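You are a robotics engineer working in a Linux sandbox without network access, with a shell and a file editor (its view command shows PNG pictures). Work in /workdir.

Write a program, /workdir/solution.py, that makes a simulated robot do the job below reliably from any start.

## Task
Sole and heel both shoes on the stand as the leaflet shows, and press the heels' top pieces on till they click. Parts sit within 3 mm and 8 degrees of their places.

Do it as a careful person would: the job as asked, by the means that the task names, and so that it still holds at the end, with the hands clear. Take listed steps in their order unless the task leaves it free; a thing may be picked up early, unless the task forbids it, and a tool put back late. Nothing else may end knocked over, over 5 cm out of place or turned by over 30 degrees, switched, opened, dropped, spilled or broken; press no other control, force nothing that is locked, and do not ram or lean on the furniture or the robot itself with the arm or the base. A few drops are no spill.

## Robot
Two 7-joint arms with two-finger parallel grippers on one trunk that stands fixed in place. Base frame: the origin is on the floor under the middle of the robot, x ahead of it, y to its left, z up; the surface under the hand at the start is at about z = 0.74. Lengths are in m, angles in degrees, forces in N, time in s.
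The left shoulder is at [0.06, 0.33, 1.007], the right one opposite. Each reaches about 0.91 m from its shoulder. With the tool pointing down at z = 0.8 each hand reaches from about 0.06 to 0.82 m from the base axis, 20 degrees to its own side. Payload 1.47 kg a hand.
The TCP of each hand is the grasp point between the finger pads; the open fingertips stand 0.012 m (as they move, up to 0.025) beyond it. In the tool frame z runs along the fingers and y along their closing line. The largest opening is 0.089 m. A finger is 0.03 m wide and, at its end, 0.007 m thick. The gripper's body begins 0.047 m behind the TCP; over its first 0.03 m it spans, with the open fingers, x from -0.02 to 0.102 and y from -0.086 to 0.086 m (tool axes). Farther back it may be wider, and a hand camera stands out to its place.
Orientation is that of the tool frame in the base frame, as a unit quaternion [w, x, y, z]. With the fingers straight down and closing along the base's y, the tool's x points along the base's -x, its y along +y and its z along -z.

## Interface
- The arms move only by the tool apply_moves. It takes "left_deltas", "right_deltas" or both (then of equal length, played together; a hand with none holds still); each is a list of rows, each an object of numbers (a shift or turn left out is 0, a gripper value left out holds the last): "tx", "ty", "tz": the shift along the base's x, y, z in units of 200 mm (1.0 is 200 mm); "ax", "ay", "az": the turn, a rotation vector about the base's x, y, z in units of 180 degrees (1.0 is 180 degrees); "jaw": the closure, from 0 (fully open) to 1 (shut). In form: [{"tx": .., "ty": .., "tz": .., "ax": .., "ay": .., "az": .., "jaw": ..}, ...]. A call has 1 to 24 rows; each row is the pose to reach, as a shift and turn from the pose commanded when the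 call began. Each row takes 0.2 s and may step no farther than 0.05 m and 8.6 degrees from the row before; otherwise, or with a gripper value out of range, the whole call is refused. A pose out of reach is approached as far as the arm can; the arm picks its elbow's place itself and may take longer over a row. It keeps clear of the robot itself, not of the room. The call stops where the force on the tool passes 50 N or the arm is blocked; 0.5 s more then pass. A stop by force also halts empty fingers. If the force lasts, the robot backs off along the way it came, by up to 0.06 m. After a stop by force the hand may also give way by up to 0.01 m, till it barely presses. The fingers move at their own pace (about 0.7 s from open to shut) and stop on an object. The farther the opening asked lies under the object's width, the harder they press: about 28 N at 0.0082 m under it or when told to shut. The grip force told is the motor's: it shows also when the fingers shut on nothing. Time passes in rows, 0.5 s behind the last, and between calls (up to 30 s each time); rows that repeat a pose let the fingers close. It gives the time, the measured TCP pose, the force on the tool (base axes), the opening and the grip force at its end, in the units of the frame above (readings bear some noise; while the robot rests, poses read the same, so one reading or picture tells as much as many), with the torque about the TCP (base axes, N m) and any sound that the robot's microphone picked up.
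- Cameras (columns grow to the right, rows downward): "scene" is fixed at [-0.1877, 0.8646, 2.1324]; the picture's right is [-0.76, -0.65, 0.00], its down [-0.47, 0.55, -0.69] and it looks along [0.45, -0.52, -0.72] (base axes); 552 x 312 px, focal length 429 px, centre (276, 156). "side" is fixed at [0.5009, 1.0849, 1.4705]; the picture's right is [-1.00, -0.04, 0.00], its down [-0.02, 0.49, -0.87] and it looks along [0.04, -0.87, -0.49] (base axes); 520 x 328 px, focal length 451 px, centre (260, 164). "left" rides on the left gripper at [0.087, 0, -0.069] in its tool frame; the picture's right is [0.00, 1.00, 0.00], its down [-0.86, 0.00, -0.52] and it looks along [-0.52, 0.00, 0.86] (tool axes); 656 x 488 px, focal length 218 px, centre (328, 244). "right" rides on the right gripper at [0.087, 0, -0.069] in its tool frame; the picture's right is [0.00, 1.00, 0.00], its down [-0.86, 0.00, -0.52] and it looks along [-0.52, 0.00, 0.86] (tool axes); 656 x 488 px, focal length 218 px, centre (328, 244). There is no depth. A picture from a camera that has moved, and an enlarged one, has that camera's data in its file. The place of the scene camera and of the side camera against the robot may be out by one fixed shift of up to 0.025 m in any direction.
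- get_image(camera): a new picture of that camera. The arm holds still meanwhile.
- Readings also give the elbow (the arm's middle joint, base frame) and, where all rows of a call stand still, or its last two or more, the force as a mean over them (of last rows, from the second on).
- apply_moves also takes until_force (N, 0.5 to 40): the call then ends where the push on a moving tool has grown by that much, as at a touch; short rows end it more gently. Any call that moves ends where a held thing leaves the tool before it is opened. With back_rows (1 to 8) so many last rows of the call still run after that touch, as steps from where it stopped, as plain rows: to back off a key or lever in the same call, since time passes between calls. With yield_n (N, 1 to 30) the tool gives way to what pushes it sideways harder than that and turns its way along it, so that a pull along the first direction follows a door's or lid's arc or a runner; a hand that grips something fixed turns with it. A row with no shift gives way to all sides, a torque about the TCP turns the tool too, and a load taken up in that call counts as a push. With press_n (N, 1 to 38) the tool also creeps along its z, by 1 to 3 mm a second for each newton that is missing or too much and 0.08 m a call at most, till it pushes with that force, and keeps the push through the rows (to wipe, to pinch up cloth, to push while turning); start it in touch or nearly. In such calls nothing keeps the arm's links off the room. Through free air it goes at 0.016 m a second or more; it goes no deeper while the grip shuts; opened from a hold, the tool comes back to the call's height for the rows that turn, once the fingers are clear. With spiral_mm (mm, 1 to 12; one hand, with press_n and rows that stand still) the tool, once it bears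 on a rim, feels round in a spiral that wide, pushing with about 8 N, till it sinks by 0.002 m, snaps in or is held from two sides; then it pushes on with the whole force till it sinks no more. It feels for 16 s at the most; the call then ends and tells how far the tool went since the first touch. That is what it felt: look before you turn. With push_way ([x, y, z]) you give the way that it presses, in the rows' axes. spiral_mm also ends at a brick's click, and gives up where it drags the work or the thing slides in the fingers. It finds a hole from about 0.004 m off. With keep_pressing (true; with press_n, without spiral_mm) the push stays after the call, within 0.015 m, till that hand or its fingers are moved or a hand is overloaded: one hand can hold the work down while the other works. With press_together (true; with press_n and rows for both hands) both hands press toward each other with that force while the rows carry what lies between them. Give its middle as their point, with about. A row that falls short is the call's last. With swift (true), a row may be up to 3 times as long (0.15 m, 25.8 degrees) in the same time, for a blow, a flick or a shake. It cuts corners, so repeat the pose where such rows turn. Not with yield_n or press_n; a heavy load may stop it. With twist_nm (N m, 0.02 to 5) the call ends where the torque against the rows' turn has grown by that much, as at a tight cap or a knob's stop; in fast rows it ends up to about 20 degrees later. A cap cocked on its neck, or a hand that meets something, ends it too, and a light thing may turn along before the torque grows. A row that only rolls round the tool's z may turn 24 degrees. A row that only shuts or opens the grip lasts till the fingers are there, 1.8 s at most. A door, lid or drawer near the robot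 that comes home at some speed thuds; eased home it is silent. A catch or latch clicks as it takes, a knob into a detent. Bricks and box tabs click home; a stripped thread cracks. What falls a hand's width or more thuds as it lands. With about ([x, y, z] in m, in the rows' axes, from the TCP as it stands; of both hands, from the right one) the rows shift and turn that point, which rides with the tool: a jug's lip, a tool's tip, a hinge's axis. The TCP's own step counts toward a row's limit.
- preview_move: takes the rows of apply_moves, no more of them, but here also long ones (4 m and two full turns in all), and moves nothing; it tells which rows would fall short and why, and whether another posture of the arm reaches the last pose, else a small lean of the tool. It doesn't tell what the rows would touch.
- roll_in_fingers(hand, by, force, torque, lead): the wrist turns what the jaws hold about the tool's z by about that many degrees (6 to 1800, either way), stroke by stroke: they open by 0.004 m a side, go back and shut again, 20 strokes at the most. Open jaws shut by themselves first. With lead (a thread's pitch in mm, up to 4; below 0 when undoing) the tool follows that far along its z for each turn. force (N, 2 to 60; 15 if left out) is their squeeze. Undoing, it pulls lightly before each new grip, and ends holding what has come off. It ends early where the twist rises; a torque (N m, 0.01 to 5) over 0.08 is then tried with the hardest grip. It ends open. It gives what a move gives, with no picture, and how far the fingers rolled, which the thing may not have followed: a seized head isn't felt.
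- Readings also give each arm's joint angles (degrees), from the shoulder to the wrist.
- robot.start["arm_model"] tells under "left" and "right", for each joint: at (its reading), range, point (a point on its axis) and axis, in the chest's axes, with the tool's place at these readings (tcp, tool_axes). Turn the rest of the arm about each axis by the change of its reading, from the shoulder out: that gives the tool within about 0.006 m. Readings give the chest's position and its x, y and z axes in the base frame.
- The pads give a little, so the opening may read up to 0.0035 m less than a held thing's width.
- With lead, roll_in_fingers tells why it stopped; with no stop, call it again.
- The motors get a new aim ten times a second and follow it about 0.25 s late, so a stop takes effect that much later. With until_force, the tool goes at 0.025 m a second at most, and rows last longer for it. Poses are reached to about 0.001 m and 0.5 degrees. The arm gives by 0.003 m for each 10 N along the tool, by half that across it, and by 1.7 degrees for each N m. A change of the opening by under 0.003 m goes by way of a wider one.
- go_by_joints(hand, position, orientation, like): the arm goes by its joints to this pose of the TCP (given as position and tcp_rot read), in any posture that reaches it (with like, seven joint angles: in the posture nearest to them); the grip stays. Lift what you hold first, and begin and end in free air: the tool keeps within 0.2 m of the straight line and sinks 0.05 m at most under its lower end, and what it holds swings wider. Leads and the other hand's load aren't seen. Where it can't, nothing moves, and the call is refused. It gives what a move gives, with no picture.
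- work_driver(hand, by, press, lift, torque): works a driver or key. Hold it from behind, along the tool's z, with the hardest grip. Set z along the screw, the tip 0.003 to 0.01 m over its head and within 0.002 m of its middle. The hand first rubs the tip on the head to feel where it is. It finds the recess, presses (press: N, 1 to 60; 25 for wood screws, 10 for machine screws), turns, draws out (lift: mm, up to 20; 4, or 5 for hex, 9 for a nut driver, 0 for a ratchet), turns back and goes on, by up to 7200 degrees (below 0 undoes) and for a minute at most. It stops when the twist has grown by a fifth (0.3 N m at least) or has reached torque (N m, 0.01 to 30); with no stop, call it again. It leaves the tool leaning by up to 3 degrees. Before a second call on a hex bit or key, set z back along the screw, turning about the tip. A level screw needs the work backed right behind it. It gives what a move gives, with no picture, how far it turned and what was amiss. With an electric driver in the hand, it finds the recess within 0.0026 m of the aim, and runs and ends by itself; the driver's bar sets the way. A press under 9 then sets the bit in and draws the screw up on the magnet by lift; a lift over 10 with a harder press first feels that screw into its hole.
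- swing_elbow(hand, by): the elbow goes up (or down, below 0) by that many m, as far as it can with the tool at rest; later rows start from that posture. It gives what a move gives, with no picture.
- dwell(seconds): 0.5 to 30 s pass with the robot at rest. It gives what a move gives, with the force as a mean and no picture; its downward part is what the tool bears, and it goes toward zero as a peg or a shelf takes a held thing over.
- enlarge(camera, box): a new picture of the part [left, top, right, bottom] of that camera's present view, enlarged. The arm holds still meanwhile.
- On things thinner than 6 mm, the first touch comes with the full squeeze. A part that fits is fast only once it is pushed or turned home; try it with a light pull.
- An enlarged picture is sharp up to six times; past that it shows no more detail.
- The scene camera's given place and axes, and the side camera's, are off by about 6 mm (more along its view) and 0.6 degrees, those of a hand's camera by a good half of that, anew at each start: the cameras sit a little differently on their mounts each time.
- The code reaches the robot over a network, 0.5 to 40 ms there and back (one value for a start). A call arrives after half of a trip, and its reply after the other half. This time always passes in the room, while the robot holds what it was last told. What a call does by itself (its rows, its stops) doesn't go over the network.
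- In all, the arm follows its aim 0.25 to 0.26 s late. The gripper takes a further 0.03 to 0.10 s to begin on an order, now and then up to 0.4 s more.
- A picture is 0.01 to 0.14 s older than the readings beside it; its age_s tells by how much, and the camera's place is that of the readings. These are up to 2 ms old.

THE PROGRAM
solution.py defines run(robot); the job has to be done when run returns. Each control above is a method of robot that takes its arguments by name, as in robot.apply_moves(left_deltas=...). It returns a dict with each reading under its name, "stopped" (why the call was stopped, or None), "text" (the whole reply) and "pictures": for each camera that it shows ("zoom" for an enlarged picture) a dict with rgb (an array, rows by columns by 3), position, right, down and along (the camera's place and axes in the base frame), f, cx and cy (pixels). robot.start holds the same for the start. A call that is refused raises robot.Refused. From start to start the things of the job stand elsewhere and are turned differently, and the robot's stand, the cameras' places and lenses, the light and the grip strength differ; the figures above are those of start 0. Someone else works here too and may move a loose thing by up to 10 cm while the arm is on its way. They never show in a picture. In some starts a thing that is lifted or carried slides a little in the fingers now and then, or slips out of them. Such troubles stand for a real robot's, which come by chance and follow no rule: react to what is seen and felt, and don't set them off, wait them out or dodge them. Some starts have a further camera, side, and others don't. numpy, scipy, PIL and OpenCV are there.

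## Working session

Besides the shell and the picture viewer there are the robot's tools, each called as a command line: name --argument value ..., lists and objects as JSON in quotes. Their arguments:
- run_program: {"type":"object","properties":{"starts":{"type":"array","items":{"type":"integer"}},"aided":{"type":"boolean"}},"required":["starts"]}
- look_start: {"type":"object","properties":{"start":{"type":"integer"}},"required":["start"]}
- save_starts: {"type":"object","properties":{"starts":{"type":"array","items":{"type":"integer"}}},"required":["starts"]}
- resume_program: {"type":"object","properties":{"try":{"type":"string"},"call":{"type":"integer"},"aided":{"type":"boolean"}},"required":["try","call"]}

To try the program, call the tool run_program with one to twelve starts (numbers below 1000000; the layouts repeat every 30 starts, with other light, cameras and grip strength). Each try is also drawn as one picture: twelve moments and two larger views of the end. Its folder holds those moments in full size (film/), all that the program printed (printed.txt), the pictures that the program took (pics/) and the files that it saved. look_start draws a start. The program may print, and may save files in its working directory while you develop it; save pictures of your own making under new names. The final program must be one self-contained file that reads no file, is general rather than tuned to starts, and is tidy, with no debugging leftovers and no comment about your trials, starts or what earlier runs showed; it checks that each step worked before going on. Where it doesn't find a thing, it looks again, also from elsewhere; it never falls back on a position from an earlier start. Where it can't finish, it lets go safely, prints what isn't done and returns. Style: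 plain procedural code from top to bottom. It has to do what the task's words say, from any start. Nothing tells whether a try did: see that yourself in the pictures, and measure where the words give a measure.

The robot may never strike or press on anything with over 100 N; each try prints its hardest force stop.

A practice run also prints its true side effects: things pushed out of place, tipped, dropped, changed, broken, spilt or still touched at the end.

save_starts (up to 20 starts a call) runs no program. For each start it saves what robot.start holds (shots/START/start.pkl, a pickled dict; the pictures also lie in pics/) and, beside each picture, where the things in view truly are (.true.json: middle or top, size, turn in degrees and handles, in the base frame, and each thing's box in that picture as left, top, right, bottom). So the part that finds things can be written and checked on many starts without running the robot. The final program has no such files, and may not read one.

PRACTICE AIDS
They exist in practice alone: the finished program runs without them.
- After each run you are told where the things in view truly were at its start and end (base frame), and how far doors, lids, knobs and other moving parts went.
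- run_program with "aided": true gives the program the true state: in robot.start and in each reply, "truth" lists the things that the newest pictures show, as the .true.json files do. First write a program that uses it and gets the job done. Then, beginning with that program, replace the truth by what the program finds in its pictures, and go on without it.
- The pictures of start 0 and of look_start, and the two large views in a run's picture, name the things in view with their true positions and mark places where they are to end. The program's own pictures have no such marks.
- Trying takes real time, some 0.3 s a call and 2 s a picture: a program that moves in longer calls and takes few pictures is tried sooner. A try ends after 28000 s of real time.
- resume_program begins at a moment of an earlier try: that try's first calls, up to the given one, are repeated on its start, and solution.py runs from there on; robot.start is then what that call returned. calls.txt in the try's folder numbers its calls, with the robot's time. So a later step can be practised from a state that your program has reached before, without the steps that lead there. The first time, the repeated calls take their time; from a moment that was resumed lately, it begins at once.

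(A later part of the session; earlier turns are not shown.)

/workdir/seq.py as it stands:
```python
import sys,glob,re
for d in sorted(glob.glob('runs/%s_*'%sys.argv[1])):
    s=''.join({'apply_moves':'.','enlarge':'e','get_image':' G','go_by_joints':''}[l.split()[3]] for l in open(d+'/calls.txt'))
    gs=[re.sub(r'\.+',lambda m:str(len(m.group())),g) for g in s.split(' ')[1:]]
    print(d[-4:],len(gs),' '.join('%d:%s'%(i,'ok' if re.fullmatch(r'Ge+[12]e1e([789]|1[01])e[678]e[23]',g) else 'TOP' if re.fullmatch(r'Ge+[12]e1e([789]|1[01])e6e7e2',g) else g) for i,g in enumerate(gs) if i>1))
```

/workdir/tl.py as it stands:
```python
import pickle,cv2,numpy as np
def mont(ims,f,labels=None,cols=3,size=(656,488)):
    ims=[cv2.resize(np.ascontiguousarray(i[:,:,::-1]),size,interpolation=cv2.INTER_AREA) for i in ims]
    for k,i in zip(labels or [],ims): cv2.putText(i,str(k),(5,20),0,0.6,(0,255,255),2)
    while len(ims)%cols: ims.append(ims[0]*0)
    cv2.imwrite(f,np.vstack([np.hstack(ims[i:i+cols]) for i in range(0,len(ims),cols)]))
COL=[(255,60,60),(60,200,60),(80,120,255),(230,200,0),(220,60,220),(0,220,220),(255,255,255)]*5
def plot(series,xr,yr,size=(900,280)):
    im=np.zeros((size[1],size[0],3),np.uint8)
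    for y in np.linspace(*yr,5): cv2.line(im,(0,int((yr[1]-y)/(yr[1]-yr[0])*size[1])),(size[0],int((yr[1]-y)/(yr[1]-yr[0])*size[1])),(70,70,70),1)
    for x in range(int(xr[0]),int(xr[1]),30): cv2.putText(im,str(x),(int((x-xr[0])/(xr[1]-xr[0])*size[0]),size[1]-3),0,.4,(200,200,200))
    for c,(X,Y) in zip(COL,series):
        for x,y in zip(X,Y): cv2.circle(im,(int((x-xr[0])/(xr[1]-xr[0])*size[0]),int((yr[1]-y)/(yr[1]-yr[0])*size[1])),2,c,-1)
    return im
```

run_program --starts '[1052,1058,1081,1083,1085,1087,1089,1090,1092,1094,1096,1098]'

```text
start 1052: the program ran to its end; ended at 741 s after 523 calls; force stops 0; side effects: none; picture: runs/046_start1052/film.png
truly, at the start (base frame, m): blue shank middle [0.783, -0.364, 0.757], turned 6.0 degrees; right-foot cork filler middle [0.672, -0.375, 0.757], turned 6.0 degrees; right-foot treaded outsole middle [0.66, -0.193, 0.758], turned 6.0 degrees; cream heel lift middle [0.715, -0.289, 0.758], turned 6.0 degrees; brown heel lift middle [0.553, -0.306, 0.758], turned 6.0 degrees; orange heel lift middle [0.798, -0.281, 0.758], turned 6.0 degrees; red heel lift middle [0.636, -0.297, 0.758], turned 6.0 degrees; blue shank middle [0.727, 0.41, 0.757], turned 2.0 degrees; left-foot cork filler middle [0.615, 0.406, 0.757], turned 2.0 degrees; left-foot treaded outsole middle [0.629, 0.224, 0.758], turned 2.0 degrees; cream heel lift middle [0.588, 0.324, 0.758], turned 2.0 degrees; brown heel lift middle [0.753, 0.33, 0.758], turned 2.0 degrees; orange heel lift middle [0.508, 0.32, 0.758], turned 2.0 degrees; red heel lift middle [0.673, 0.327, 0.758], turned 2.0 degrees; black heel top piece middle [0.567, -0.386, 0.759], turned 6.0 degrees; black heel top piece middle [0.509, 0.401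, 0.759], turned 2.0 degrees
truly, at the end (base frame, m): blue shank middle [0.712, -0.041, 0.868], turned 0.0 degrees; right-foot cork filler middle [0.792, -0.045, 0.868], turned -1.0 degrees; right-foot treaded outsole middle [0.725, -0.045, 0.875], turned 0.0 degrees; cream heel lift middle [0.636, -0.045, 0.884], turned 0.0 degrees; brown heel lift middle [0.637, -0.045, 0.893], turned 0.0 degrees; orange heel lift middle [0.638, -0.045, 0.902], turned 0.0 degrees; red heel lift middle [0.639, -0.045, 0.911], turned 0.0 degrees; blue shank middle [0.712, 0.071, 0.868], turned 0.0 degrees; left-foot cork filler middle [0.792, 0.076, 0.868], turned 1.0 degrees; left-foot treaded outsole middle [0.725, 0.075, 0.875], turned 0.0 degrees; cream heel lift middle [0.636, 0.075, 0.884], turned 0.0 degrees; brown heel lift middle [0.637, 0.075, 0.893], turned 0.0 degrees; orange heel lift middle [0.638, 0.075, 0.902], turned 0.0 degrees; red heel lift middle [0.639, 0.075, 0.911], turned 0.0 degrees; black heel top piece middle [0.639, -0.045, 0.921], turned 0.0 degrees; black heel top piece middle [0.639, 0.075, 0.921], turned 0.0 degrees
Both shoes are soled and heeled.

start 1058: the program ran to its end; ended at 760 s after 544 calls; force stops 0; side effects: none; picture: runs/046_start1058/film.png
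truly, at the start (base frame, m): blue shank middle [0.696, -0.355, 0.757], turned 11.0 degrees; right-foot cork filler middle [0.587, -0.376, 0.757], turned 11.0 degrees; right-foot treaded outsole middle [0.559, -0.195, 0.758], turned 11.0 degrees; cream heel lift middle [0.622, -0.287, 0.758], turned 11.0 degrees; brown heel lift middle [0.462, -0.317, 0.758], turned 11.0 degrees; orange heel lift middle [0.705, -0.271, 0.758], turned 11.0 degrees; red heel lift middle [0.544, -0.302, 0.758], turned 11.0 degrees; blue shank middle [0.802, 0.413, 0.757], turned 1.0 degrees; left-foot cork filler middle [0.691, 0.411, 0.757], turned 1.0 degrees; left-foot treaded outsole middle [0.7, 0.228, 0.758], turned 1.0 degrees; cream heel lift middle [0.662, 0.33, 0.758], turned 1.0 degrees; brown heel lift middle [0.826, 0.332, 0.758], turned 1.0 degrees; orange heel lift middle [0.581, 0.328, 0.758], turned 1.0 degrees; red heel lift middle [0.746, 0.331, 0.758], turned 1.0 degrees; black heel top piece middle [0.482, -0.396, 0.759], turned 11.0 degrees; black heel top piece middle [0.585, 0.41, 0.759], turned 1.0 degrees
truly, at the end (base frame, m): right-foot cork filler middle [0.692, -0.045, 0.868], turned 1.0 degrees; right-foot treaded outsole middle [0.626, -0.045, 0.875], turned 0.0 degrees; cream heel lift middle [0.536, -0.045, 0.884], turned 0.0 degrees; brown heel lift middle [0.537, -0.045, 0.893], turned 0.0 degrees; orange heel lift middle [0.538, -0.045, 0.902], turned 0.0 degrees; red heel lift middle [0.539, -0.045, 0.911], turned 0.0 degrees; blue shank middle [0.612, 0.071, 0.868], turned 0.0 degrees; left-foot cork filler middle [0.692, 0.075, 0.868], turned 0.0 degrees; left-foot treaded outsole middle [0.625, 0.075, 0.875], turned 0.0 degrees; cream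 heel lift middle [0.536, 0.075, 0.884], turned 0.0 degrees; brown heel lift middle [0.537, 0.075, 0.893], turned 0.0 degrees; orange heel lift middle [0.538, 0.075, 0.902], turned 0.0 degrees; red heel lift middle [0.539, 0.076, 0.911], turned 0.0 degrees; black heel top piece middle [0.539, -0.045, 0.921], turned 0.0 degrees; black heel top piece middle [0.539, 0.075, 0.921], turned 0.0 degrees; right-foot parts board middle [0.58, -0.276, 0.747], turned -79.0 degrees
Both shoes are soled and heeled.

start 1081: the program ran to its end; ended at 736 s after 523 calls; force stops 0; side effects: none; picture: runs/046_start1081/film.png
truly, at the start (base frame, m): blue shank middle [0.726, -0.405, 0.757], turned -12.0 degrees; right-foot cork filler middle [0.617, -0.382, 0.757], turned -12.0 degrees; right-foot treaded outsole middle [0.663, -0.204, 0.758], turned -12.0 degrees; cream heel lift middle [0.685, -0.313, 0.758], turned -12.0 degrees; brown heel lift middle [0.525, -0.278, 0.758], turned -12.0 degrees; orange heel lift middle [0.767, -0.331, 0.758], turned -12.0 degrees; red heel lift middle [0.607, -0.296, 0.758], turned -12.0 degrees; blue shank middle [0.651, 0.411, 0.757], turned 5.0 degrees; left-foot cork filler middle [0.54, 0.402, 0.757], turned 5.0 degrees; left-foot treaded outsole middle [0.562, 0.22, 0.758], turned 5.0 degrees; cream heel lift middle [0.516, 0.318, 0.758], turned 5.0 degrees; brown heel lift middle [0.681, 0.332, 0.758], turned 5.0 degrees; orange heel lift middle [0.437, 0.311, 0.758], turned 5.0 degrees; red heel lift middle [0.601, 0.325, 0.758], turned 5.0 degrees; black heel top piece middle [0.513, -0.359, 0.759], turned -12.0 degrees; black heel top piece middle [0.434, 0.392, 0.759], turned 5.0 degrees
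truly, at the end (base frame, m): right-foot cork filler middle [0.742, -0.045, 0.868], turned 0.0 degrees; right-foot treaded outsole middle [0.675, -0.046, 0.875], turned 0.0 degrees; cream heel lift middle [0.586, -0.045, 0.884], turned 0.0 degrees; brown heel lift middle [0.587, -0.045, 0.893], turned 0.0 degrees; orange heel lift middle [0.588, -0.045, 0.902], turned 0.0 degrees; red heel lift middle [0.589, -0.044, 0.911], turned 0.0 degrees; blue shank middle [0.662, 0.071, 0.868], turned 0.0 degrees; left-foot cork filler middle [0.742, 0.076, 0.868], turned 0.0 degrees; left-foot treaded outsole middle [0.675, 0.075, 0.875], turned 0.0 degrees; cream heel lift middle [0.586, 0.075, 0.884], turned 0.0 degrees; brown heel lift middle [0.587, 0.075, 0.893], turned 0.0 degrees; orange heel lift middle [0.588, 0.075, 0.902], turned 1.0 degrees; red heel lift middle [0.589, 0.075, 0.911], turned 0.0 degrees; black heel top piece middle [0.589, -0.045, 0.921], turned 0.0 degrees; black heel top piece middle [0.589, 0.075, 0.921], turned 0.0 degrees; right-foot parts board middle [0.65, -0.287, 0.747], turned -102.0 degrees
Both shoes are soled and heeled.

start 1083: the program ran to its end; ended at 729 s after 527 calls; force stops 0; side effects: none; picture: runs/046_start1083/film.png
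truly, at the start (base frame, m): blue shank middle [0.709, -0.351, 0.757], turned 1.0 degrees; right-foot cork filler middle [0.598, -0.354, 0.757], turned 1.0 degrees; right-foot treaded outsole middle [0.6, -0.171, 0.758], turned 1.0 degrees; cream heel lift middle [0.647, -0.272, 0.758], turned 1.0 degrees; brown heel lift middle [0.484, -0.276, 0.758], turned 1.0 degrees; orange heel lift middle [0.731, -0.269, 0.758], turned 1.0 degrees; red heel lift middle [0.568, -0.274, 0.758], turned 1.0 degrees; blue shank middle [0.748, 0.431, 0.757], turned 9.0 degrees; left-foot cork filler middle [0.638, 0.414, 0.757], turned 9.0 degrees; left-foot treaded outsole middle [0.672, 0.234, 0.758], turned 9.0 degrees; cream heel lift middle [0.62, 0.329, 0.758], turned 9.0 degrees; brown heel lift middle [0.783, 0.355, 0.758], turned 9.0 degrees; orange heel lift middle [0.541, 0.317, 0.758], turned 9.0 degrees; red heel lift middle [0.704, 0.342, 0.758], turned 9.0 degrees; black heel top piece middle [0.492, -0.357, 0.759], turned 1.0 degrees; black heel top piece middle [0.533, 0.397, 0.759], turned 9.0 degrees
truly, at the end (base frame, m): blue shank middle [0.612, -0.041, 0.868], turned 1.0 degrees; right-foot cork filler middle [0.692, -0.045, 0.868], turned 0.0 degrees; right-foot treaded outsole middle [0.625, -0.045, 0.875], turned 0.0 degrees; cream heel lift middle [0.536, -0.045, 0.884], turned 0.0 degrees; brown heel lift middle [0.537, -0.045, 0.893], turned 0.0 degrees; orange heel lift middle [0.538, -0.045, 0.902], turned 0.0 degrees; red heel lift middle [0.539, -0.045, 0.911], turned 0.0 degrees; blue shank middle [0.612, 0.071, 0.868], turned 0.0 degrees; left-foot cork filler middle [0.692, 0.076, 0.868], turned 1.0 degrees; left-foot treaded outsole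 middle [0.625, 0.076, 0.875], turned 0.0 degrees; cream heel lift middle [0.536, 0.076, 0.884], turned 0.0 degrees; brown heel lift middle [0.537, 0.076, 0.893], turned 0.0 degrees; orange heel lift middle [0.538, 0.075, 0.902], turned 0.0 degrees; red heel lift middle [0.539, 0.075, 0.911], turned 0.0 degrees; black heel top piece middle [0.539, -0.045, 0.921], turned 0.0 degrees; black heel top piece middle [0.539, 0.075, 0.921], turned 0.0 degrees
Both shoes are soled and heeled.

start 1085: the program ran to its end; ended at 719 s after 509 calls; force stops 0; side effects: none; picture: runs/046_start1085/film.png
truly, at the start (base frame, m): blue shank middle [0.771, -0.487, 0.757], turned 0.0 degrees; right-foot cork filler middle [0.659, -0.488, 0.757], turned 0.0 degrees; right-foot treaded outsole middle [0.665, -0.305, 0.758], turned 0.0 degrees; cream heel lift middle [0.71, -0.406, 0.758], turned 0.0 degrees; brown heel lift middle [0.547, -0.407, 0.758], turned 0.0 degrees; orange heel lift middle [0.794, -0.406, 0.758], turned 0.0 degrees; red heel lift middle [0.631, -0.406, 0.758], turned 0.0 degrees; blue shank middle [0.733, 0.306, 0.757], turned -9.0 degrees; left-foot cork filler middle [0.623, 0.324, 0.757], turned -9.0 degrees; left-foot treaded outsole middle [0.601, 0.142, 0.758], turned -9.0 degrees; cream heel lift middle [0.58, 0.249, 0.758], turned -9.0 degrees; brown heel lift middle [0.743, 0.223, 0.758], turned -9.0 degrees; orange heel lift middle [0.501, 0.261, 0.758], turned -9.0 degrees; red heel lift middle [0.664, 0.235, 0.758], turned -9.0 degrees; black heel top piece middle [0.553, -0.488, 0.759], turned 0.0 degrees; black heel top piece middle [0.519, 0.34, 0.759], turned -9.0 degrees
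truly, at the end (base frame, m): blue shank middle [0.662, -0.141, 0.868], turned 0.0 degrees; right-foot cork filler middle [0.742, -0.145, 0.868], turned 0.0 degrees; right-foot treaded outsole middle [0.675, -0.145, 0.875], turned 0.0 degrees; cream heel lift middle [0.586, -0.145, 0.884], turned 0.0 degrees; brown heel lift middle [0.587, -0.145, 0.893], turned 0.0 degrees; orange heel lift middle [0.588, -0.145, 0.902], turned 0.0 degrees; red heel lift middle [0.589, -0.145, 0.911], turned 0.0 degrees; blue shank middle [0.662, -0.029, 0.868], turned 0.0 degrees; left-foot cork filler middle [0.742, -0.025, 0.868], turned 0.0 degrees; left-foot treaded outsole middle [0.675, -0.024, 0.875], turned 0.0 degrees; cream heel lift middle [0.586, -0.025, 0.884], turned 0.0 degrees; brown heel lift middle [0.587, -0.025, 0.893], turned 0.0 degrees; orange heel lift middle [0.588, -0.025, 0.902], turned 0.0 degrees; red heel lift middle [0.588, -0.025, 0.911], turned 0.0 degrees; black heel top piece middle [0.589, -0.145, 0.921], turned 0.0 degrees; black heel top piece middle [0.589, -0.025, 0.921], turned 0.0 degrees
Both shoes are soled and heeled.

start 1087: the program ran to its end; ended at 751 s after 534 calls; force stops 0; side effects: none; picture: runs/046_start1087/film.png
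truly, at the start (base frame, m): blue shank middle [0.746, -0.404, 0.757], turned -3.0 degrees; right-foot cork filler middle [0.635, -0.398, 0.757], turned -3.0 degrees; right-foot treaded outsole middle [0.651, -0.216, 0.758], turned -3.0 degrees; cream heel lift middle [0.69, -0.32, 0.758], turned -3.0 degrees; brown heel lift middle [0.527, -0.311, 0.758], turned -3.0 degrees; orange heel lift middle [0.774, -0.325, 0.758], turned -3.0 degrees; red heel lift middle [0.611, -0.316, 0.758], turned -3.0 degrees; blue shank middle [0.708, 0.433, 0.757], turned 13.0 degrees; left-foot cork filler middle [0.599, 0.408, 0.757], turned 13.0 degrees; left-foot treaded outsole middle [0.648, 0.231, 0.758], turned 13.0 degrees; cream heel lift middle [0.589, 0.322, 0.758], turned 13.0 degrees; brown heel lift middle [0.749, 0.36, 0.758], turned 13.0 degrees; orange heel lift middle [0.511, 0.303, 0.758], turned 13.0 degrees; red heel lift middle [0.671, 0.341, 0.758], turned 13.0 degrees; black heel top piece middle [0.529, -0.392, 0.759], turned -3.0 degrees; black heel top piece middle [0.496, 0.383, 0.759], turned 13.0 degrees
truly, at the end (base frame, m): right-foot cork filler middle [0.741, -0.045, 0.868], turned -1.0 degrees; right-foot treaded outsole middle [0.675, -0.045, 0.875], turned 0.0 degrees; cream heel lift middle [0.586, -0.045, 0.884], turned 0.0 degrees; brown heel lift middle [0.586, -0.045, 0.893], turned 0.0 degrees; orange heel lift middle [0.588, -0.045, 0.902], turned 0.0 degrees; red heel lift middle [0.589, -0.044, 0.911], turned 0.0 degrees; blue shank middle [0.662, 0.071, 0.868], turned 0.0 degrees; left-foot cork filler middle [0.743, 0.076, 0.868], turned 0.0 degrees; left-foot treaded outsole middle [0.675, 0.076, 0.875], turned 0.0 degrees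; cream heel lift middle [0.586, 0.075, 0.884], turned 0.0 degrees; brown heel lift middle [0.587, 0.075, 0.893], turned 0.0 degrees; orange heel lift middle [0.588, 0.075, 0.902], turned 0.0 degrees; red heel lift middle [0.589, 0.075, 0.911], turned 0.0 degrees; black heel top piece middle [0.589, -0.045, 0.921], turned 0.0 degrees; black heel top piece middle [0.589, 0.075, 0.921], turned 0.0 degrees; left-foot parts board middle [0.634, 0.313, 0.747], turned -77.0 degrees
Both shoes are soled and heeled.

start 1089: the program ran to its end; ended at 776 s after 546 calls; force stops 0; side effects: none; picture: runs/046_start1089/film.png
truly, at the start (base frame, m): blue shank middle [0.718, -0.36, 0.757], turned 7.0 degrees; right-foot cork filler middle [0.607, -0.375, 0.757], turned 7.0 degrees; right-foot treaded outsole middle [0.59, -0.192, 0.758], turned 7.0 degrees; cream heel lift middle [0.648, -0.287, 0.758], turned 7.0 degrees; brown heel lift middle [0.486, -0.308, 0.758], turned 7.0 degrees; orange heel lift middle [0.731, -0.277, 0.758], turned 7.0 degrees; red heel lift middle [0.569, -0.298, 0.758], turned 7.0 degrees; blue shank middle [0.786, 0.44, 0.757], turned 6.0 degrees; left-foot cork filler middle [0.675, 0.429, 0.757], turned 6.0 degrees; left-foot treaded outsole middle [0.699, 0.247, 0.758], turned 6.0 degrees; cream heel lift middle [0.653, 0.345, 0.758], turned 6.0 degrees; brown heel lift middle [0.817, 0.361, 0.758], turned 6.0 degrees; orange heel lift middle [0.573, 0.337, 0.758], turned 6.0 degrees; red heel lift middle [0.737, 0.353, 0.758], turned 6.0 degrees; black heel top piece middle [0.502, -0.388, 0.759], turned 7.0 degrees; black heel top piece middle [0.569, 0.418, 0.759], turned 6.0 degrees
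truly, at the end (base frame, m): right-foot cork filler middle [0.742, -0.045, 0.868], turned -1.0 degrees; right-foot treaded outsole middle [0.675, -0.045, 0.875], turned 0.0 degrees; cream heel lift middle [0.586, -0.045, 0.884], turned 0.0 degrees; brown heel lift middle [0.587, -0.045, 0.893], turned 0.0 degrees; orange heel lift middle [0.588, -0.045, 0.902], turned 0.0 degrees; red heel lift middle [0.589, -0.044, 0.911], turned 0.0 degrees; blue shank middle [0.662, 0.071, 0.868], turned 0.0 degrees; left-foot cork filler middle [0.742, 0.075, 0.868], turned 0.0 degrees; left-foot treaded outsole middle [0.674, 0.075, 0.875], turned 0.0 degrees; cream heel lift middle [0.586, 0.075, 0.884], turned 0.0 degrees; brown heel lift middle [0.587, 0.075, 0.893], turned 0.0 degrees; orange heel lift middle [0.588, 0.075, 0.902], turned 0.0 degrees; red heel lift middle [0.589, 0.075, 0.911], turned 0.0 degrees; black heel top piece middle [0.589, -0.045, 0.921], turned 0.0 degrees; black heel top piece middle [0.589, 0.075, 0.921], turned 0.0 degrees; right-foot parts board middle [0.606, -0.274, 0.747], turned -83.0 degrees
Both shoes are soled and heeled.

start 1090: the program ran to its end; ended at 741 s after 521 calls; force stops 0; side effects: none; picture: runs/046_start1090/film.png
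truly, at the start (base frame, m): blue shank middle [0.673, -0.456, 0.757], turned -6.0 degrees; right-foot cork filler middle [0.562, -0.445, 0.757], turned -6.0 degrees; right-foot treaded outsole middle [0.588, -0.263, 0.758], turned -6.0 degrees; cream heel lift middle [0.622, -0.369, 0.758], turned -6.0 degrees; brown heel lift middle [0.459, -0.352, 0.758], turned -6.0 degrees; orange heel lift middle [0.705, -0.378, 0.758], turned -6.0 degrees; red heel lift middle [0.543, -0.361, 0.758], turned -6.0 degrees; blue shank middle [0.658, 0.366, 0.757], turned 3.0 degrees; left-foot cork filler middle [0.547, 0.362, 0.757], turned 3.0 degrees; left-foot treaded outsole middle [0.561, 0.179, 0.758], turned 3.0 degrees; cream heel lift middle [0.52, 0.279, 0.758], turned 3.0 degrees; brown heel lift middle [0.684, 0.286, 0.758], turned 3.0 degrees; orange heel lift middle [0.44, 0.275, 0.758], turned 3.0 degrees; red heel lift middle [0.604, 0.283, 0.758], turned 3.0 degrees; black heel top piece middle [0.457, -0.433, 0.759], turned -6.0 degrees; black heel top piece middle [0.441, 0.357, 0.759], turned 3.0 degrees
truly, at the end (base frame, m): right-foot cork filler middle [0.692, -0.095, 0.868], turned -1.0 degrees; right-foot treaded outsole middle [0.625, -0.095, 0.875], turned 0.0 degrees; cream heel lift middle [0.536, -0.095, 0.884], turned 0.0 degrees; brown heel lift middle [0.537, -0.095, 0.893], turned 0.0 degrees; orange heel lift middle [0.538, -0.095, 0.902], turned 0.0 degrees; red heel lift middle [0.539, -0.095, 0.911], turned 0.0 degrees; blue shank middle [0.612, 0.021, 0.868], turned 0.0 degrees; left-foot cork filler middle [0.692, 0.025, 0.868], turned -1.0 degrees; left-foot treaded outsole middle [0.626, 0.025, 0.875], turned 0.0 degrees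; cream heel lift middle [0.536, 0.025, 0.884], turned 0.0 degrees; brown heel lift middle [0.537, 0.025, 0.893], turned 0.0 degrees; orange heel lift middle [0.538, 0.025, 0.902], turned 0.0 degrees; red heel lift middle [0.539, 0.025, 0.911], turned 0.0 degrees; black heel top piece middle [0.539, -0.095, 0.921], turned 0.0 degrees; black heel top piece middle [0.539, 0.025, 0.921], turned 0.0 degrees; right-foot parts board middle [0.584, -0.346, 0.747], turned -96.0 degrees
Both shoes are soled and heeled.

start 1092: the program ran to its end; ended at 861 s after 613 calls; force stops 0; side effects: none; picture: runs/046_start1092/film.png
truly, at the start (base frame, m): blue shank middle [0.696, -0.37, 0.757], turned -4.0 degrees; right-foot cork filler middle [0.585, -0.363, 0.757], turned -4.0 degrees; right-foot treaded outsole middle [0.604, -0.181, 0.758], turned -4.0 degrees; cream heel lift middle [0.642, -0.286, 0.758], turned -4.0 degrees; brown heel lift middle [0.479, -0.275, 0.758], turned -4.0 degrees; orange heel lift middle [0.725, -0.291, 0.758], turned -4.0 degrees; red heel lift middle [0.563, -0.28, 0.758], turned -4.0 degrees; blue shank middle [0.634, 0.388, 0.757], turned -2.0 degrees; left-foot cork filler middle [0.522, 0.391, 0.757], turned -2.0 degrees; left-foot treaded outsole middle [0.524, 0.208, 0.758], turned -2.0 degrees; cream heel lift middle [0.49, 0.31, 0.758], turned -2.0 degrees; brown heel lift middle [0.654, 0.306, 0.758], turned -2.0 degrees; orange heel lift middle [0.41, 0.313, 0.758], turned -2.0 degrees; red heel lift middle [0.574, 0.308, 0.758], turned -2.0 degrees; black heel top piece middle [0.479, -0.356, 0.759], turned -4.0 degrees; black heel top piece middle [0.416, 0.393, 0.759], turned -2.0 degrees
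truly, at the end (base frame, m): blue shank middle [0.612, -0.041, 0.868], turned 0.0 degrees; right-foot cork filler middle [0.692, -0.045, 0.868], turned 0.0 degrees; right-foot treaded outsole middle [0.625, -0.044, 0.875], turned 0.0 degrees; cream heel lift middle [0.536, -0.044, 0.884], turned 0.0 degrees; brown heel lift middle [0.537, -0.045, 0.893], turned 0.0 degrees; orange heel lift middle [0.538, -0.045, 0.902], turned 0.0 degrees; red heel lift middle [0.539, -0.045, 0.911], turned 0.0 degrees; blue shank middle [0.612, 0.071, 0.868], turned 0.0 degrees; left-foot cork filler middle [0.692, 0.076, 0.868], turned 0.0 degrees; left-foot treaded outsole middle [0.625, 0.076, 0.875], turned 0.0 degrees; cream heel lift middle [0.536, 0.076, 0.884], turned 0.0 degrees; brown heel lift middle [0.537, 0.076, 0.893], turned 0.0 degrees; orange heel lift middle [0.538, 0.075, 0.902], turned 0.0 degrees; red heel lift middle [0.539, 0.076, 0.911], turned 0.0 degrees; black heel top piece middle [0.539, -0.045, 0.921], turned 0.0 degrees; black heel top piece middle [0.539, 0.075, 0.921], turned 0.0 degrees
Both shoes are soled and heeled.

start 1094: the program ran to its end; ended at 753 s after 529 calls; force stops 0; side effects: none; picture: runs/046_start1094/film.png
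truly, at the start (base frame, m): blue shank middle [0.724, -0.433, 0.757], turned 0.0 degrees; right-foot cork filler middle [0.612, -0.435, 0.757], turned 0.0 degrees; right-foot treaded outsole middle [0.617, -0.252, 0.758], turned 0.0 degrees; cream heel lift middle [0.663, -0.353, 0.758], turned 0.0 degrees; brown heel lift middle [0.5, -0.354, 0.758], turned 0.0 degrees; orange heel lift middle [0.747, -0.352, 0.758], turned 0.0 degrees; red heel lift middle [0.584, -0.354, 0.758], turned 0.0 degrees; blue shank middle [0.821, 0.358, 0.757], turned 5.0 degrees; left-foot cork filler middle [0.71, 0.349, 0.757], turned 5.0 degrees; left-foot treaded outsole middle [0.732, 0.167, 0.758], turned 5.0 degrees; cream heel lift middle [0.686, 0.265, 0.758], turned 5.0 degrees; brown heel lift middle [0.85, 0.279, 0.758], turned 5.0 degrees; orange heel lift middle [0.606, 0.258, 0.758], turned 5.0 degrees; red heel lift middle [0.77, 0.272, 0.758], turned 5.0 degrees; black heel top piece middle [0.506, -0.435, 0.759], turned 0.0 degrees; black heel top piece middle [0.604, 0.339, 0.759], turned 5.0 degrees
truly, at the end (base frame, m): blue shank middle [0.612, -0.091, 0.868], turned 0.0 degrees; right-foot cork filler middle [0.692, -0.095, 0.868], turned -1.0 degrees; right-foot treaded outsole middle [0.625, -0.095, 0.875], turned 0.0 degrees; cream heel lift middle [0.536, -0.095, 0.884], turned 0.0 degrees; brown heel lift middle [0.537, -0.095, 0.893], turned 0.0 degrees; orange heel lift middle [0.538, -0.095, 0.902], turned 0.0 degrees; red heel lift middle [0.539, -0.094, 0.911], turned 0.0 degrees; blue shank middle [0.612, 0.021, 0.868], turned 0.0 degrees; left-foot cork filler middle [0.692, 0.026, 0.868], turned -1.0 degrees; left-foot treaded outsole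 middle [0.625, 0.025, 0.875], turned 0.0 degrees; cream heel lift middle [0.536, 0.025, 0.884], turned 0.0 degrees; brown heel lift middle [0.537, 0.025, 0.893], turned 0.0 degrees; orange heel lift middle [0.538, 0.026, 0.902], turned 0.0 degrees; red heel lift middle [0.539, 0.025, 0.911], turned 0.0 degrees; black heel top piece middle [0.539, -0.095, 0.921], turned 0.0 degrees; black heel top piece middle [0.539, 0.025, 0.921], turned 0.0 degrees
Both shoes are soled and heeled.

start 1096: the program ran to its end; ended at 741 s after 525 calls; force stops 0; side effects: none; picture: runs/046_start1096/film.png
truly, at the start (base frame, m): blue shank middle [0.716, -0.4, 0.757], turned -12.0 degrees; right-foot cork filler middle [0.606, -0.377, 0.757], turned -12.0 degrees; right-foot treaded outsole middle [0.651, -0.199, 0.758], turned -12.0 degrees; cream heel lift middle [0.674, -0.308, 0.758], turned -12.0 degrees; brown heel lift middle [0.514, -0.274, 0.758], turned -12.0 degrees; orange heel lift middle [0.756, -0.325, 0.758], turned -12.0 degrees; red heel lift middle [0.596, -0.291, 0.758], turned -12.0 degrees; blue shank middle [0.734, 0.404, 0.757], turned -3.0 degrees; left-foot cork filler middle [0.622, 0.409, 0.757], turned -3.0 degrees; left-foot treaded outsole middle [0.62, 0.226, 0.758], turned -3.0 degrees; cream heel lift middle [0.588, 0.329, 0.758], turned -3.0 degrees; brown heel lift middle [0.753, 0.322, 0.758], turned -3.0 degrees; orange heel lift middle [0.508, 0.333, 0.758], turned -3.0 degrees; red heel lift middle [0.673, 0.325, 0.758], turned -3.0 degrees; black heel top piece middle [0.503, -0.354, 0.759], turned -12.0 degrees; black heel top piece middle [0.516, 0.414, 0.759], turned -3.0 degrees
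truly, at the end (base frame, m): blue shank middle [0.662, -0.041, 0.868], turned 0.0 degrees; right-foot cork filler middle [0.742, -0.045, 0.868], turned 0.0 degrees; right-foot treaded outsole middle [0.675, -0.045, 0.875], turned 0.0 degrees; cream heel lift middle [0.586, -0.045, 0.884], turned 0.0 degrees; brown heel lift middle [0.587, -0.045, 0.893], turned 0.0 degrees; orange heel lift middle [0.588, -0.045, 0.902], turned 0.0 degrees; red heel lift middle [0.589, -0.045, 0.911], turned 0.0 degrees; blue shank middle [0.662, 0.071, 0.868], turned 0.0 degrees; left-foot cork filler middle [0.742, 0.075, 0.868], turned 0.0 degrees; left-foot treaded outsole middle [0.675, 0.076, 0.875], turned 0.0 degrees; cream heel lift middle [0.585, 0.075, 0.884], turned 0.0 degrees; brown heel lift middle [0.587, 0.075, 0.893], turned 0.0 degrees; orange heel lift middle [0.588, 0.076, 0.902], turned 0.0 degrees; red heel lift middle [0.588, 0.075, 0.911], turned 0.0 degrees; black heel top piece middle [0.589, -0.045, 0.921], turned 0.0 degrees; black heel top piece middle [0.589, 0.075, 0.921], turned 0.0 degrees
Both shoes are soled and heeled.

start 1098: the program ran to its end; ended at 749 s after 517 calls; force stops 0; side effects: none; picture: runs/046_start1098/film.png
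truly, at the start (base frame, m): blue shank middle [0.745, -0.459, 0.757], turned -7.0 degrees; right-foot cork filler middle [0.634, -0.447, 0.757], turned -7.0 degrees; right-foot treaded outsole middle [0.662, -0.266, 0.758], turned -7.0 degrees; cream heel lift middle [0.695, -0.372, 0.758], turned -7.0 degrees; brown heel lift middle [0.533, -0.353, 0.758], turned -7.0 degrees; orange heel lift middle [0.778, -0.381, 0.758], turned -7.0 degrees; red heel lift middle [0.616, -0.363, 0.758], turned -7.0 degrees; blue shank middle [0.708, 0.397, 0.757], turned 6.0 degrees; left-foot cork filler middle [0.597, 0.385, 0.757], turned 6.0 degrees; left-foot treaded outsole middle [0.623, 0.204, 0.758], turned 6.0 degrees; cream heel lift middle [0.575, 0.301, 0.758], turned 6.0 degrees; brown heel lift middle [0.739, 0.319, 0.758], turned 6.0 degrees; orange heel lift middle [0.495, 0.292, 0.758], turned 6.0 degrees; red heel lift middle [0.659, 0.31, 0.758], turned 6.0 degrees; black heel top piece middle [0.529, -0.434, 0.759], turned -7.0 degrees; black heel top piece middle [0.491, 0.373, 0.759], turned 6.0 degrees
truly, at the end (base frame, m): blue shank middle [0.662, -0.091, 0.868], turned 0.0 degrees; right-foot cork filler middle [0.742, -0.095, 0.868], turned -1.0 degrees; right-foot treaded outsole middle [0.675, -0.096, 0.875], turned 0.0 degrees; cream heel lift middle [0.586, -0.095, 0.884], turned 0.0 degrees; brown heel lift middle [0.587, -0.095, 0.893], turned 0.0 degrees; orange heel lift middle [0.588, -0.095, 0.902], turned 0.0 degrees; red heel lift middle [0.589, -0.095, 0.911], turned 0.0 degrees; blue shank middle [0.662, 0.021, 0.868], turned 0.0 degrees; left-foot cork filler middle [0.742, 0.026, 0.868], turned 1.0 degrees; left-foot treaded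 outsole middle [0.675, 0.025, 0.875], turned 0.0 degrees; cream heel lift middle [0.586, 0.025, 0.884], turned 0.0 degrees; brown heel lift middle [0.587, 0.025, 0.893], turned 0.0 degrees; orange heel lift middle [0.588, 0.025, 0.902], turned 0.0 degrees; red heel lift middle [0.588, 0.025, 0.911], turned 0.0 degrees; black heel top piece middle [0.589, -0.095, 0.921], turned 0.0 degrees; black heel top piece middle [0.589, 0.025, 0.921], turned 0.0 degrees
Both shoes are soled and heeled.
```

```bash
cd /workdir && cmp solution.py runs/046_start1081/solution.py && echo same && python3 seq.py 046 | sed 's/ [0-9]*:ok//g'
```

```text
same
1052 18 16:TOP 17:TOP
1058 20 3:Ge2e1e11e3e6e3 6:Geee1 8:Gee1 9:Ge2e1e8e4e8e3 15:Ge2e1e9e3e7e3 18:TOP 19:TOP
1081 18 7:Ge2e1e8e4e8e3 16:TOP 17:TOP
1083 19 6:Geee1 12:Ge2e1e9e3e7e3 17:TOP 18:TOP
1085 19 6:Ge1 17:TOP 18:TOP
1087 20 6:Gee1 7:Ge2e1e8e1e8e3 8:Ge2e1e7 18:TOP 19:TOP
1089 21 6:Geee1 7:Ge2e1e8e4e8e3 8:Geee1 9:Ge1 11:Ge2e1e9e3e7e3 13:Ge2e1e9e3e3e7e3 17:Ge2e1e9e3e7e2 19:TOP 20:TOP
1090 19 6:Ge1 8:Ge2e1e8e4e3e8e3 17:TOP 18:TOP
1092 34 9:Ge2e1e9e1e7e3 11:Ge2e1e9e3e7e3 13:Ge2e1e10e2e2 14:G1 15:G1 16:G1 17:G1 18:G 19:Ge1 20:G1 21:G1 22:G1 23:G1 24:G1 25:G1 26:G1 27:G7 28:Ge3e1e15 29:Ge3e1e9e7e3 32:TOP 33:TOP
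1094 19 2:Ge2e1e9e3e6e3 3:Ge2e1e11e3e6e3 6:Geee1 7:Ge2e1e8e4e8e3 8:Ge2e1e8e9e3 11:Ge3e1e9e7e3 17:TOP 18:TOP
1096 19 6:Geee1 17:TOP 18:TOP
1098 18 6:Ge2e1e8e4e4e8e3 16:TOP 17:TOP
```

```bash
cd /workdir && cat fp.py && cat seq.py && wc solution.py && for d in runs/046_*; do echo $d; cat $d/printed.txt | head -20; done
```

```text
import sys,glob,json,os,numpy as np,cv2
from tl import *
def pics(run):
    calls=[l.split() for l in open('runs/%s/calls.txt'%run)]
    ns=[(int(c[0]),float(c[1]),c[3]) for c in calls if c[3] in('enlarge','get_image')]
    fs=sorted([f for f in glob.glob('runs/%s/pics/*.png'%run) if not os.path.basename(f).startswith('000_')],key=lambda f:int(os.path.basename(f).split('_')[0]))
    assert len(fs)==len(ns),(len(fs),len(ns))
    groups=[]
    for n,f in zip(ns,fs):
        if n[2]=='get_image': groups.append([])
        groups[-1].append((n[0],n[1],f,json.load(open(f[:-3]+'json'))))
    return groups
def rd(f): return cv2.imread(f)[...,::-1].copy()
if __name__=='__main__':
    ims=[];lab=[]
    for a in sys.argv[1:]:
        run,g,*sl=a.split(':'); G=pics(run)[int(g)]
        if sl: G=[G[int(i)] for i in sl[0].split(',')]
        for n,t,f,j in G: ims.append(rd(f)); lab.append('%s g%s #%d %.0fs'%(run[9:],g,n,t))
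    mont(ims,'v/a.png',lab,5,(380,283))
import sys,glob,re
for d in sorted(glob.glob('runs/%s_*'%sys.argv[1])):
    s=''.join({'apply_moves':'.','enlarge':'e','get_image':' G','go_by_joints':''}[l.split()[3]] for l in open(d+'/calls.txt'))
    gs=[re.sub(r'\.+',lambda m:str(len(m.group())),g) for g in s.split(' ')[1:]]
    print(d[-4:],len(gs),' '.join('%d:%s'%(i,'ok' if re.fullmatch(r'Ge+[12]e1e([789]|1[01])e[678]e[23]',g) else 'TOP' if re.fullmatch(r'Ge+[12]e1e([789]|1[01])e6e7e2',g) else g) for i,g in enumerate(gs) if i>1))
 1231  7816 60192 solution.py
runs/046_start1052
Both shoes are soled and heeled.
runs/046_start1058
Both shoes are soled and heeled.
runs/046_start1081
Both shoes are soled and heeled.
runs/046_start1083
Both shoes are soled and heeled.
runs/046_start1085
Both shoes are soled and heeled.
runs/046_start1087
Both shoes are soled and heeled.
runs/046_start1089
Both shoes are soled and heeled.
runs/046_start1090
Both shoes are soled and heeled.
runs/046_start1092
Both shoes are soled and heeled.
runs/046_start1094
Both shoes are soled and heeled.
runs/046_start1096
Both shoes are soled and heeled.
runs/046_start1098
Both shoes are soled and heeled.
```

```bash
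cd /workdir && python3 fp.py 046_start1058:3:-1 046_start1081:3:-1 046_start1087:3:-1 046_start1089:3:-1 046_start1090:3:-1 046_start1058:2:-1 046_start1081:2:-1 046_start1087:2:-1 046_start1089:2:-1 046_start1090:2:-1 && echo ok
```

```text
ok
```

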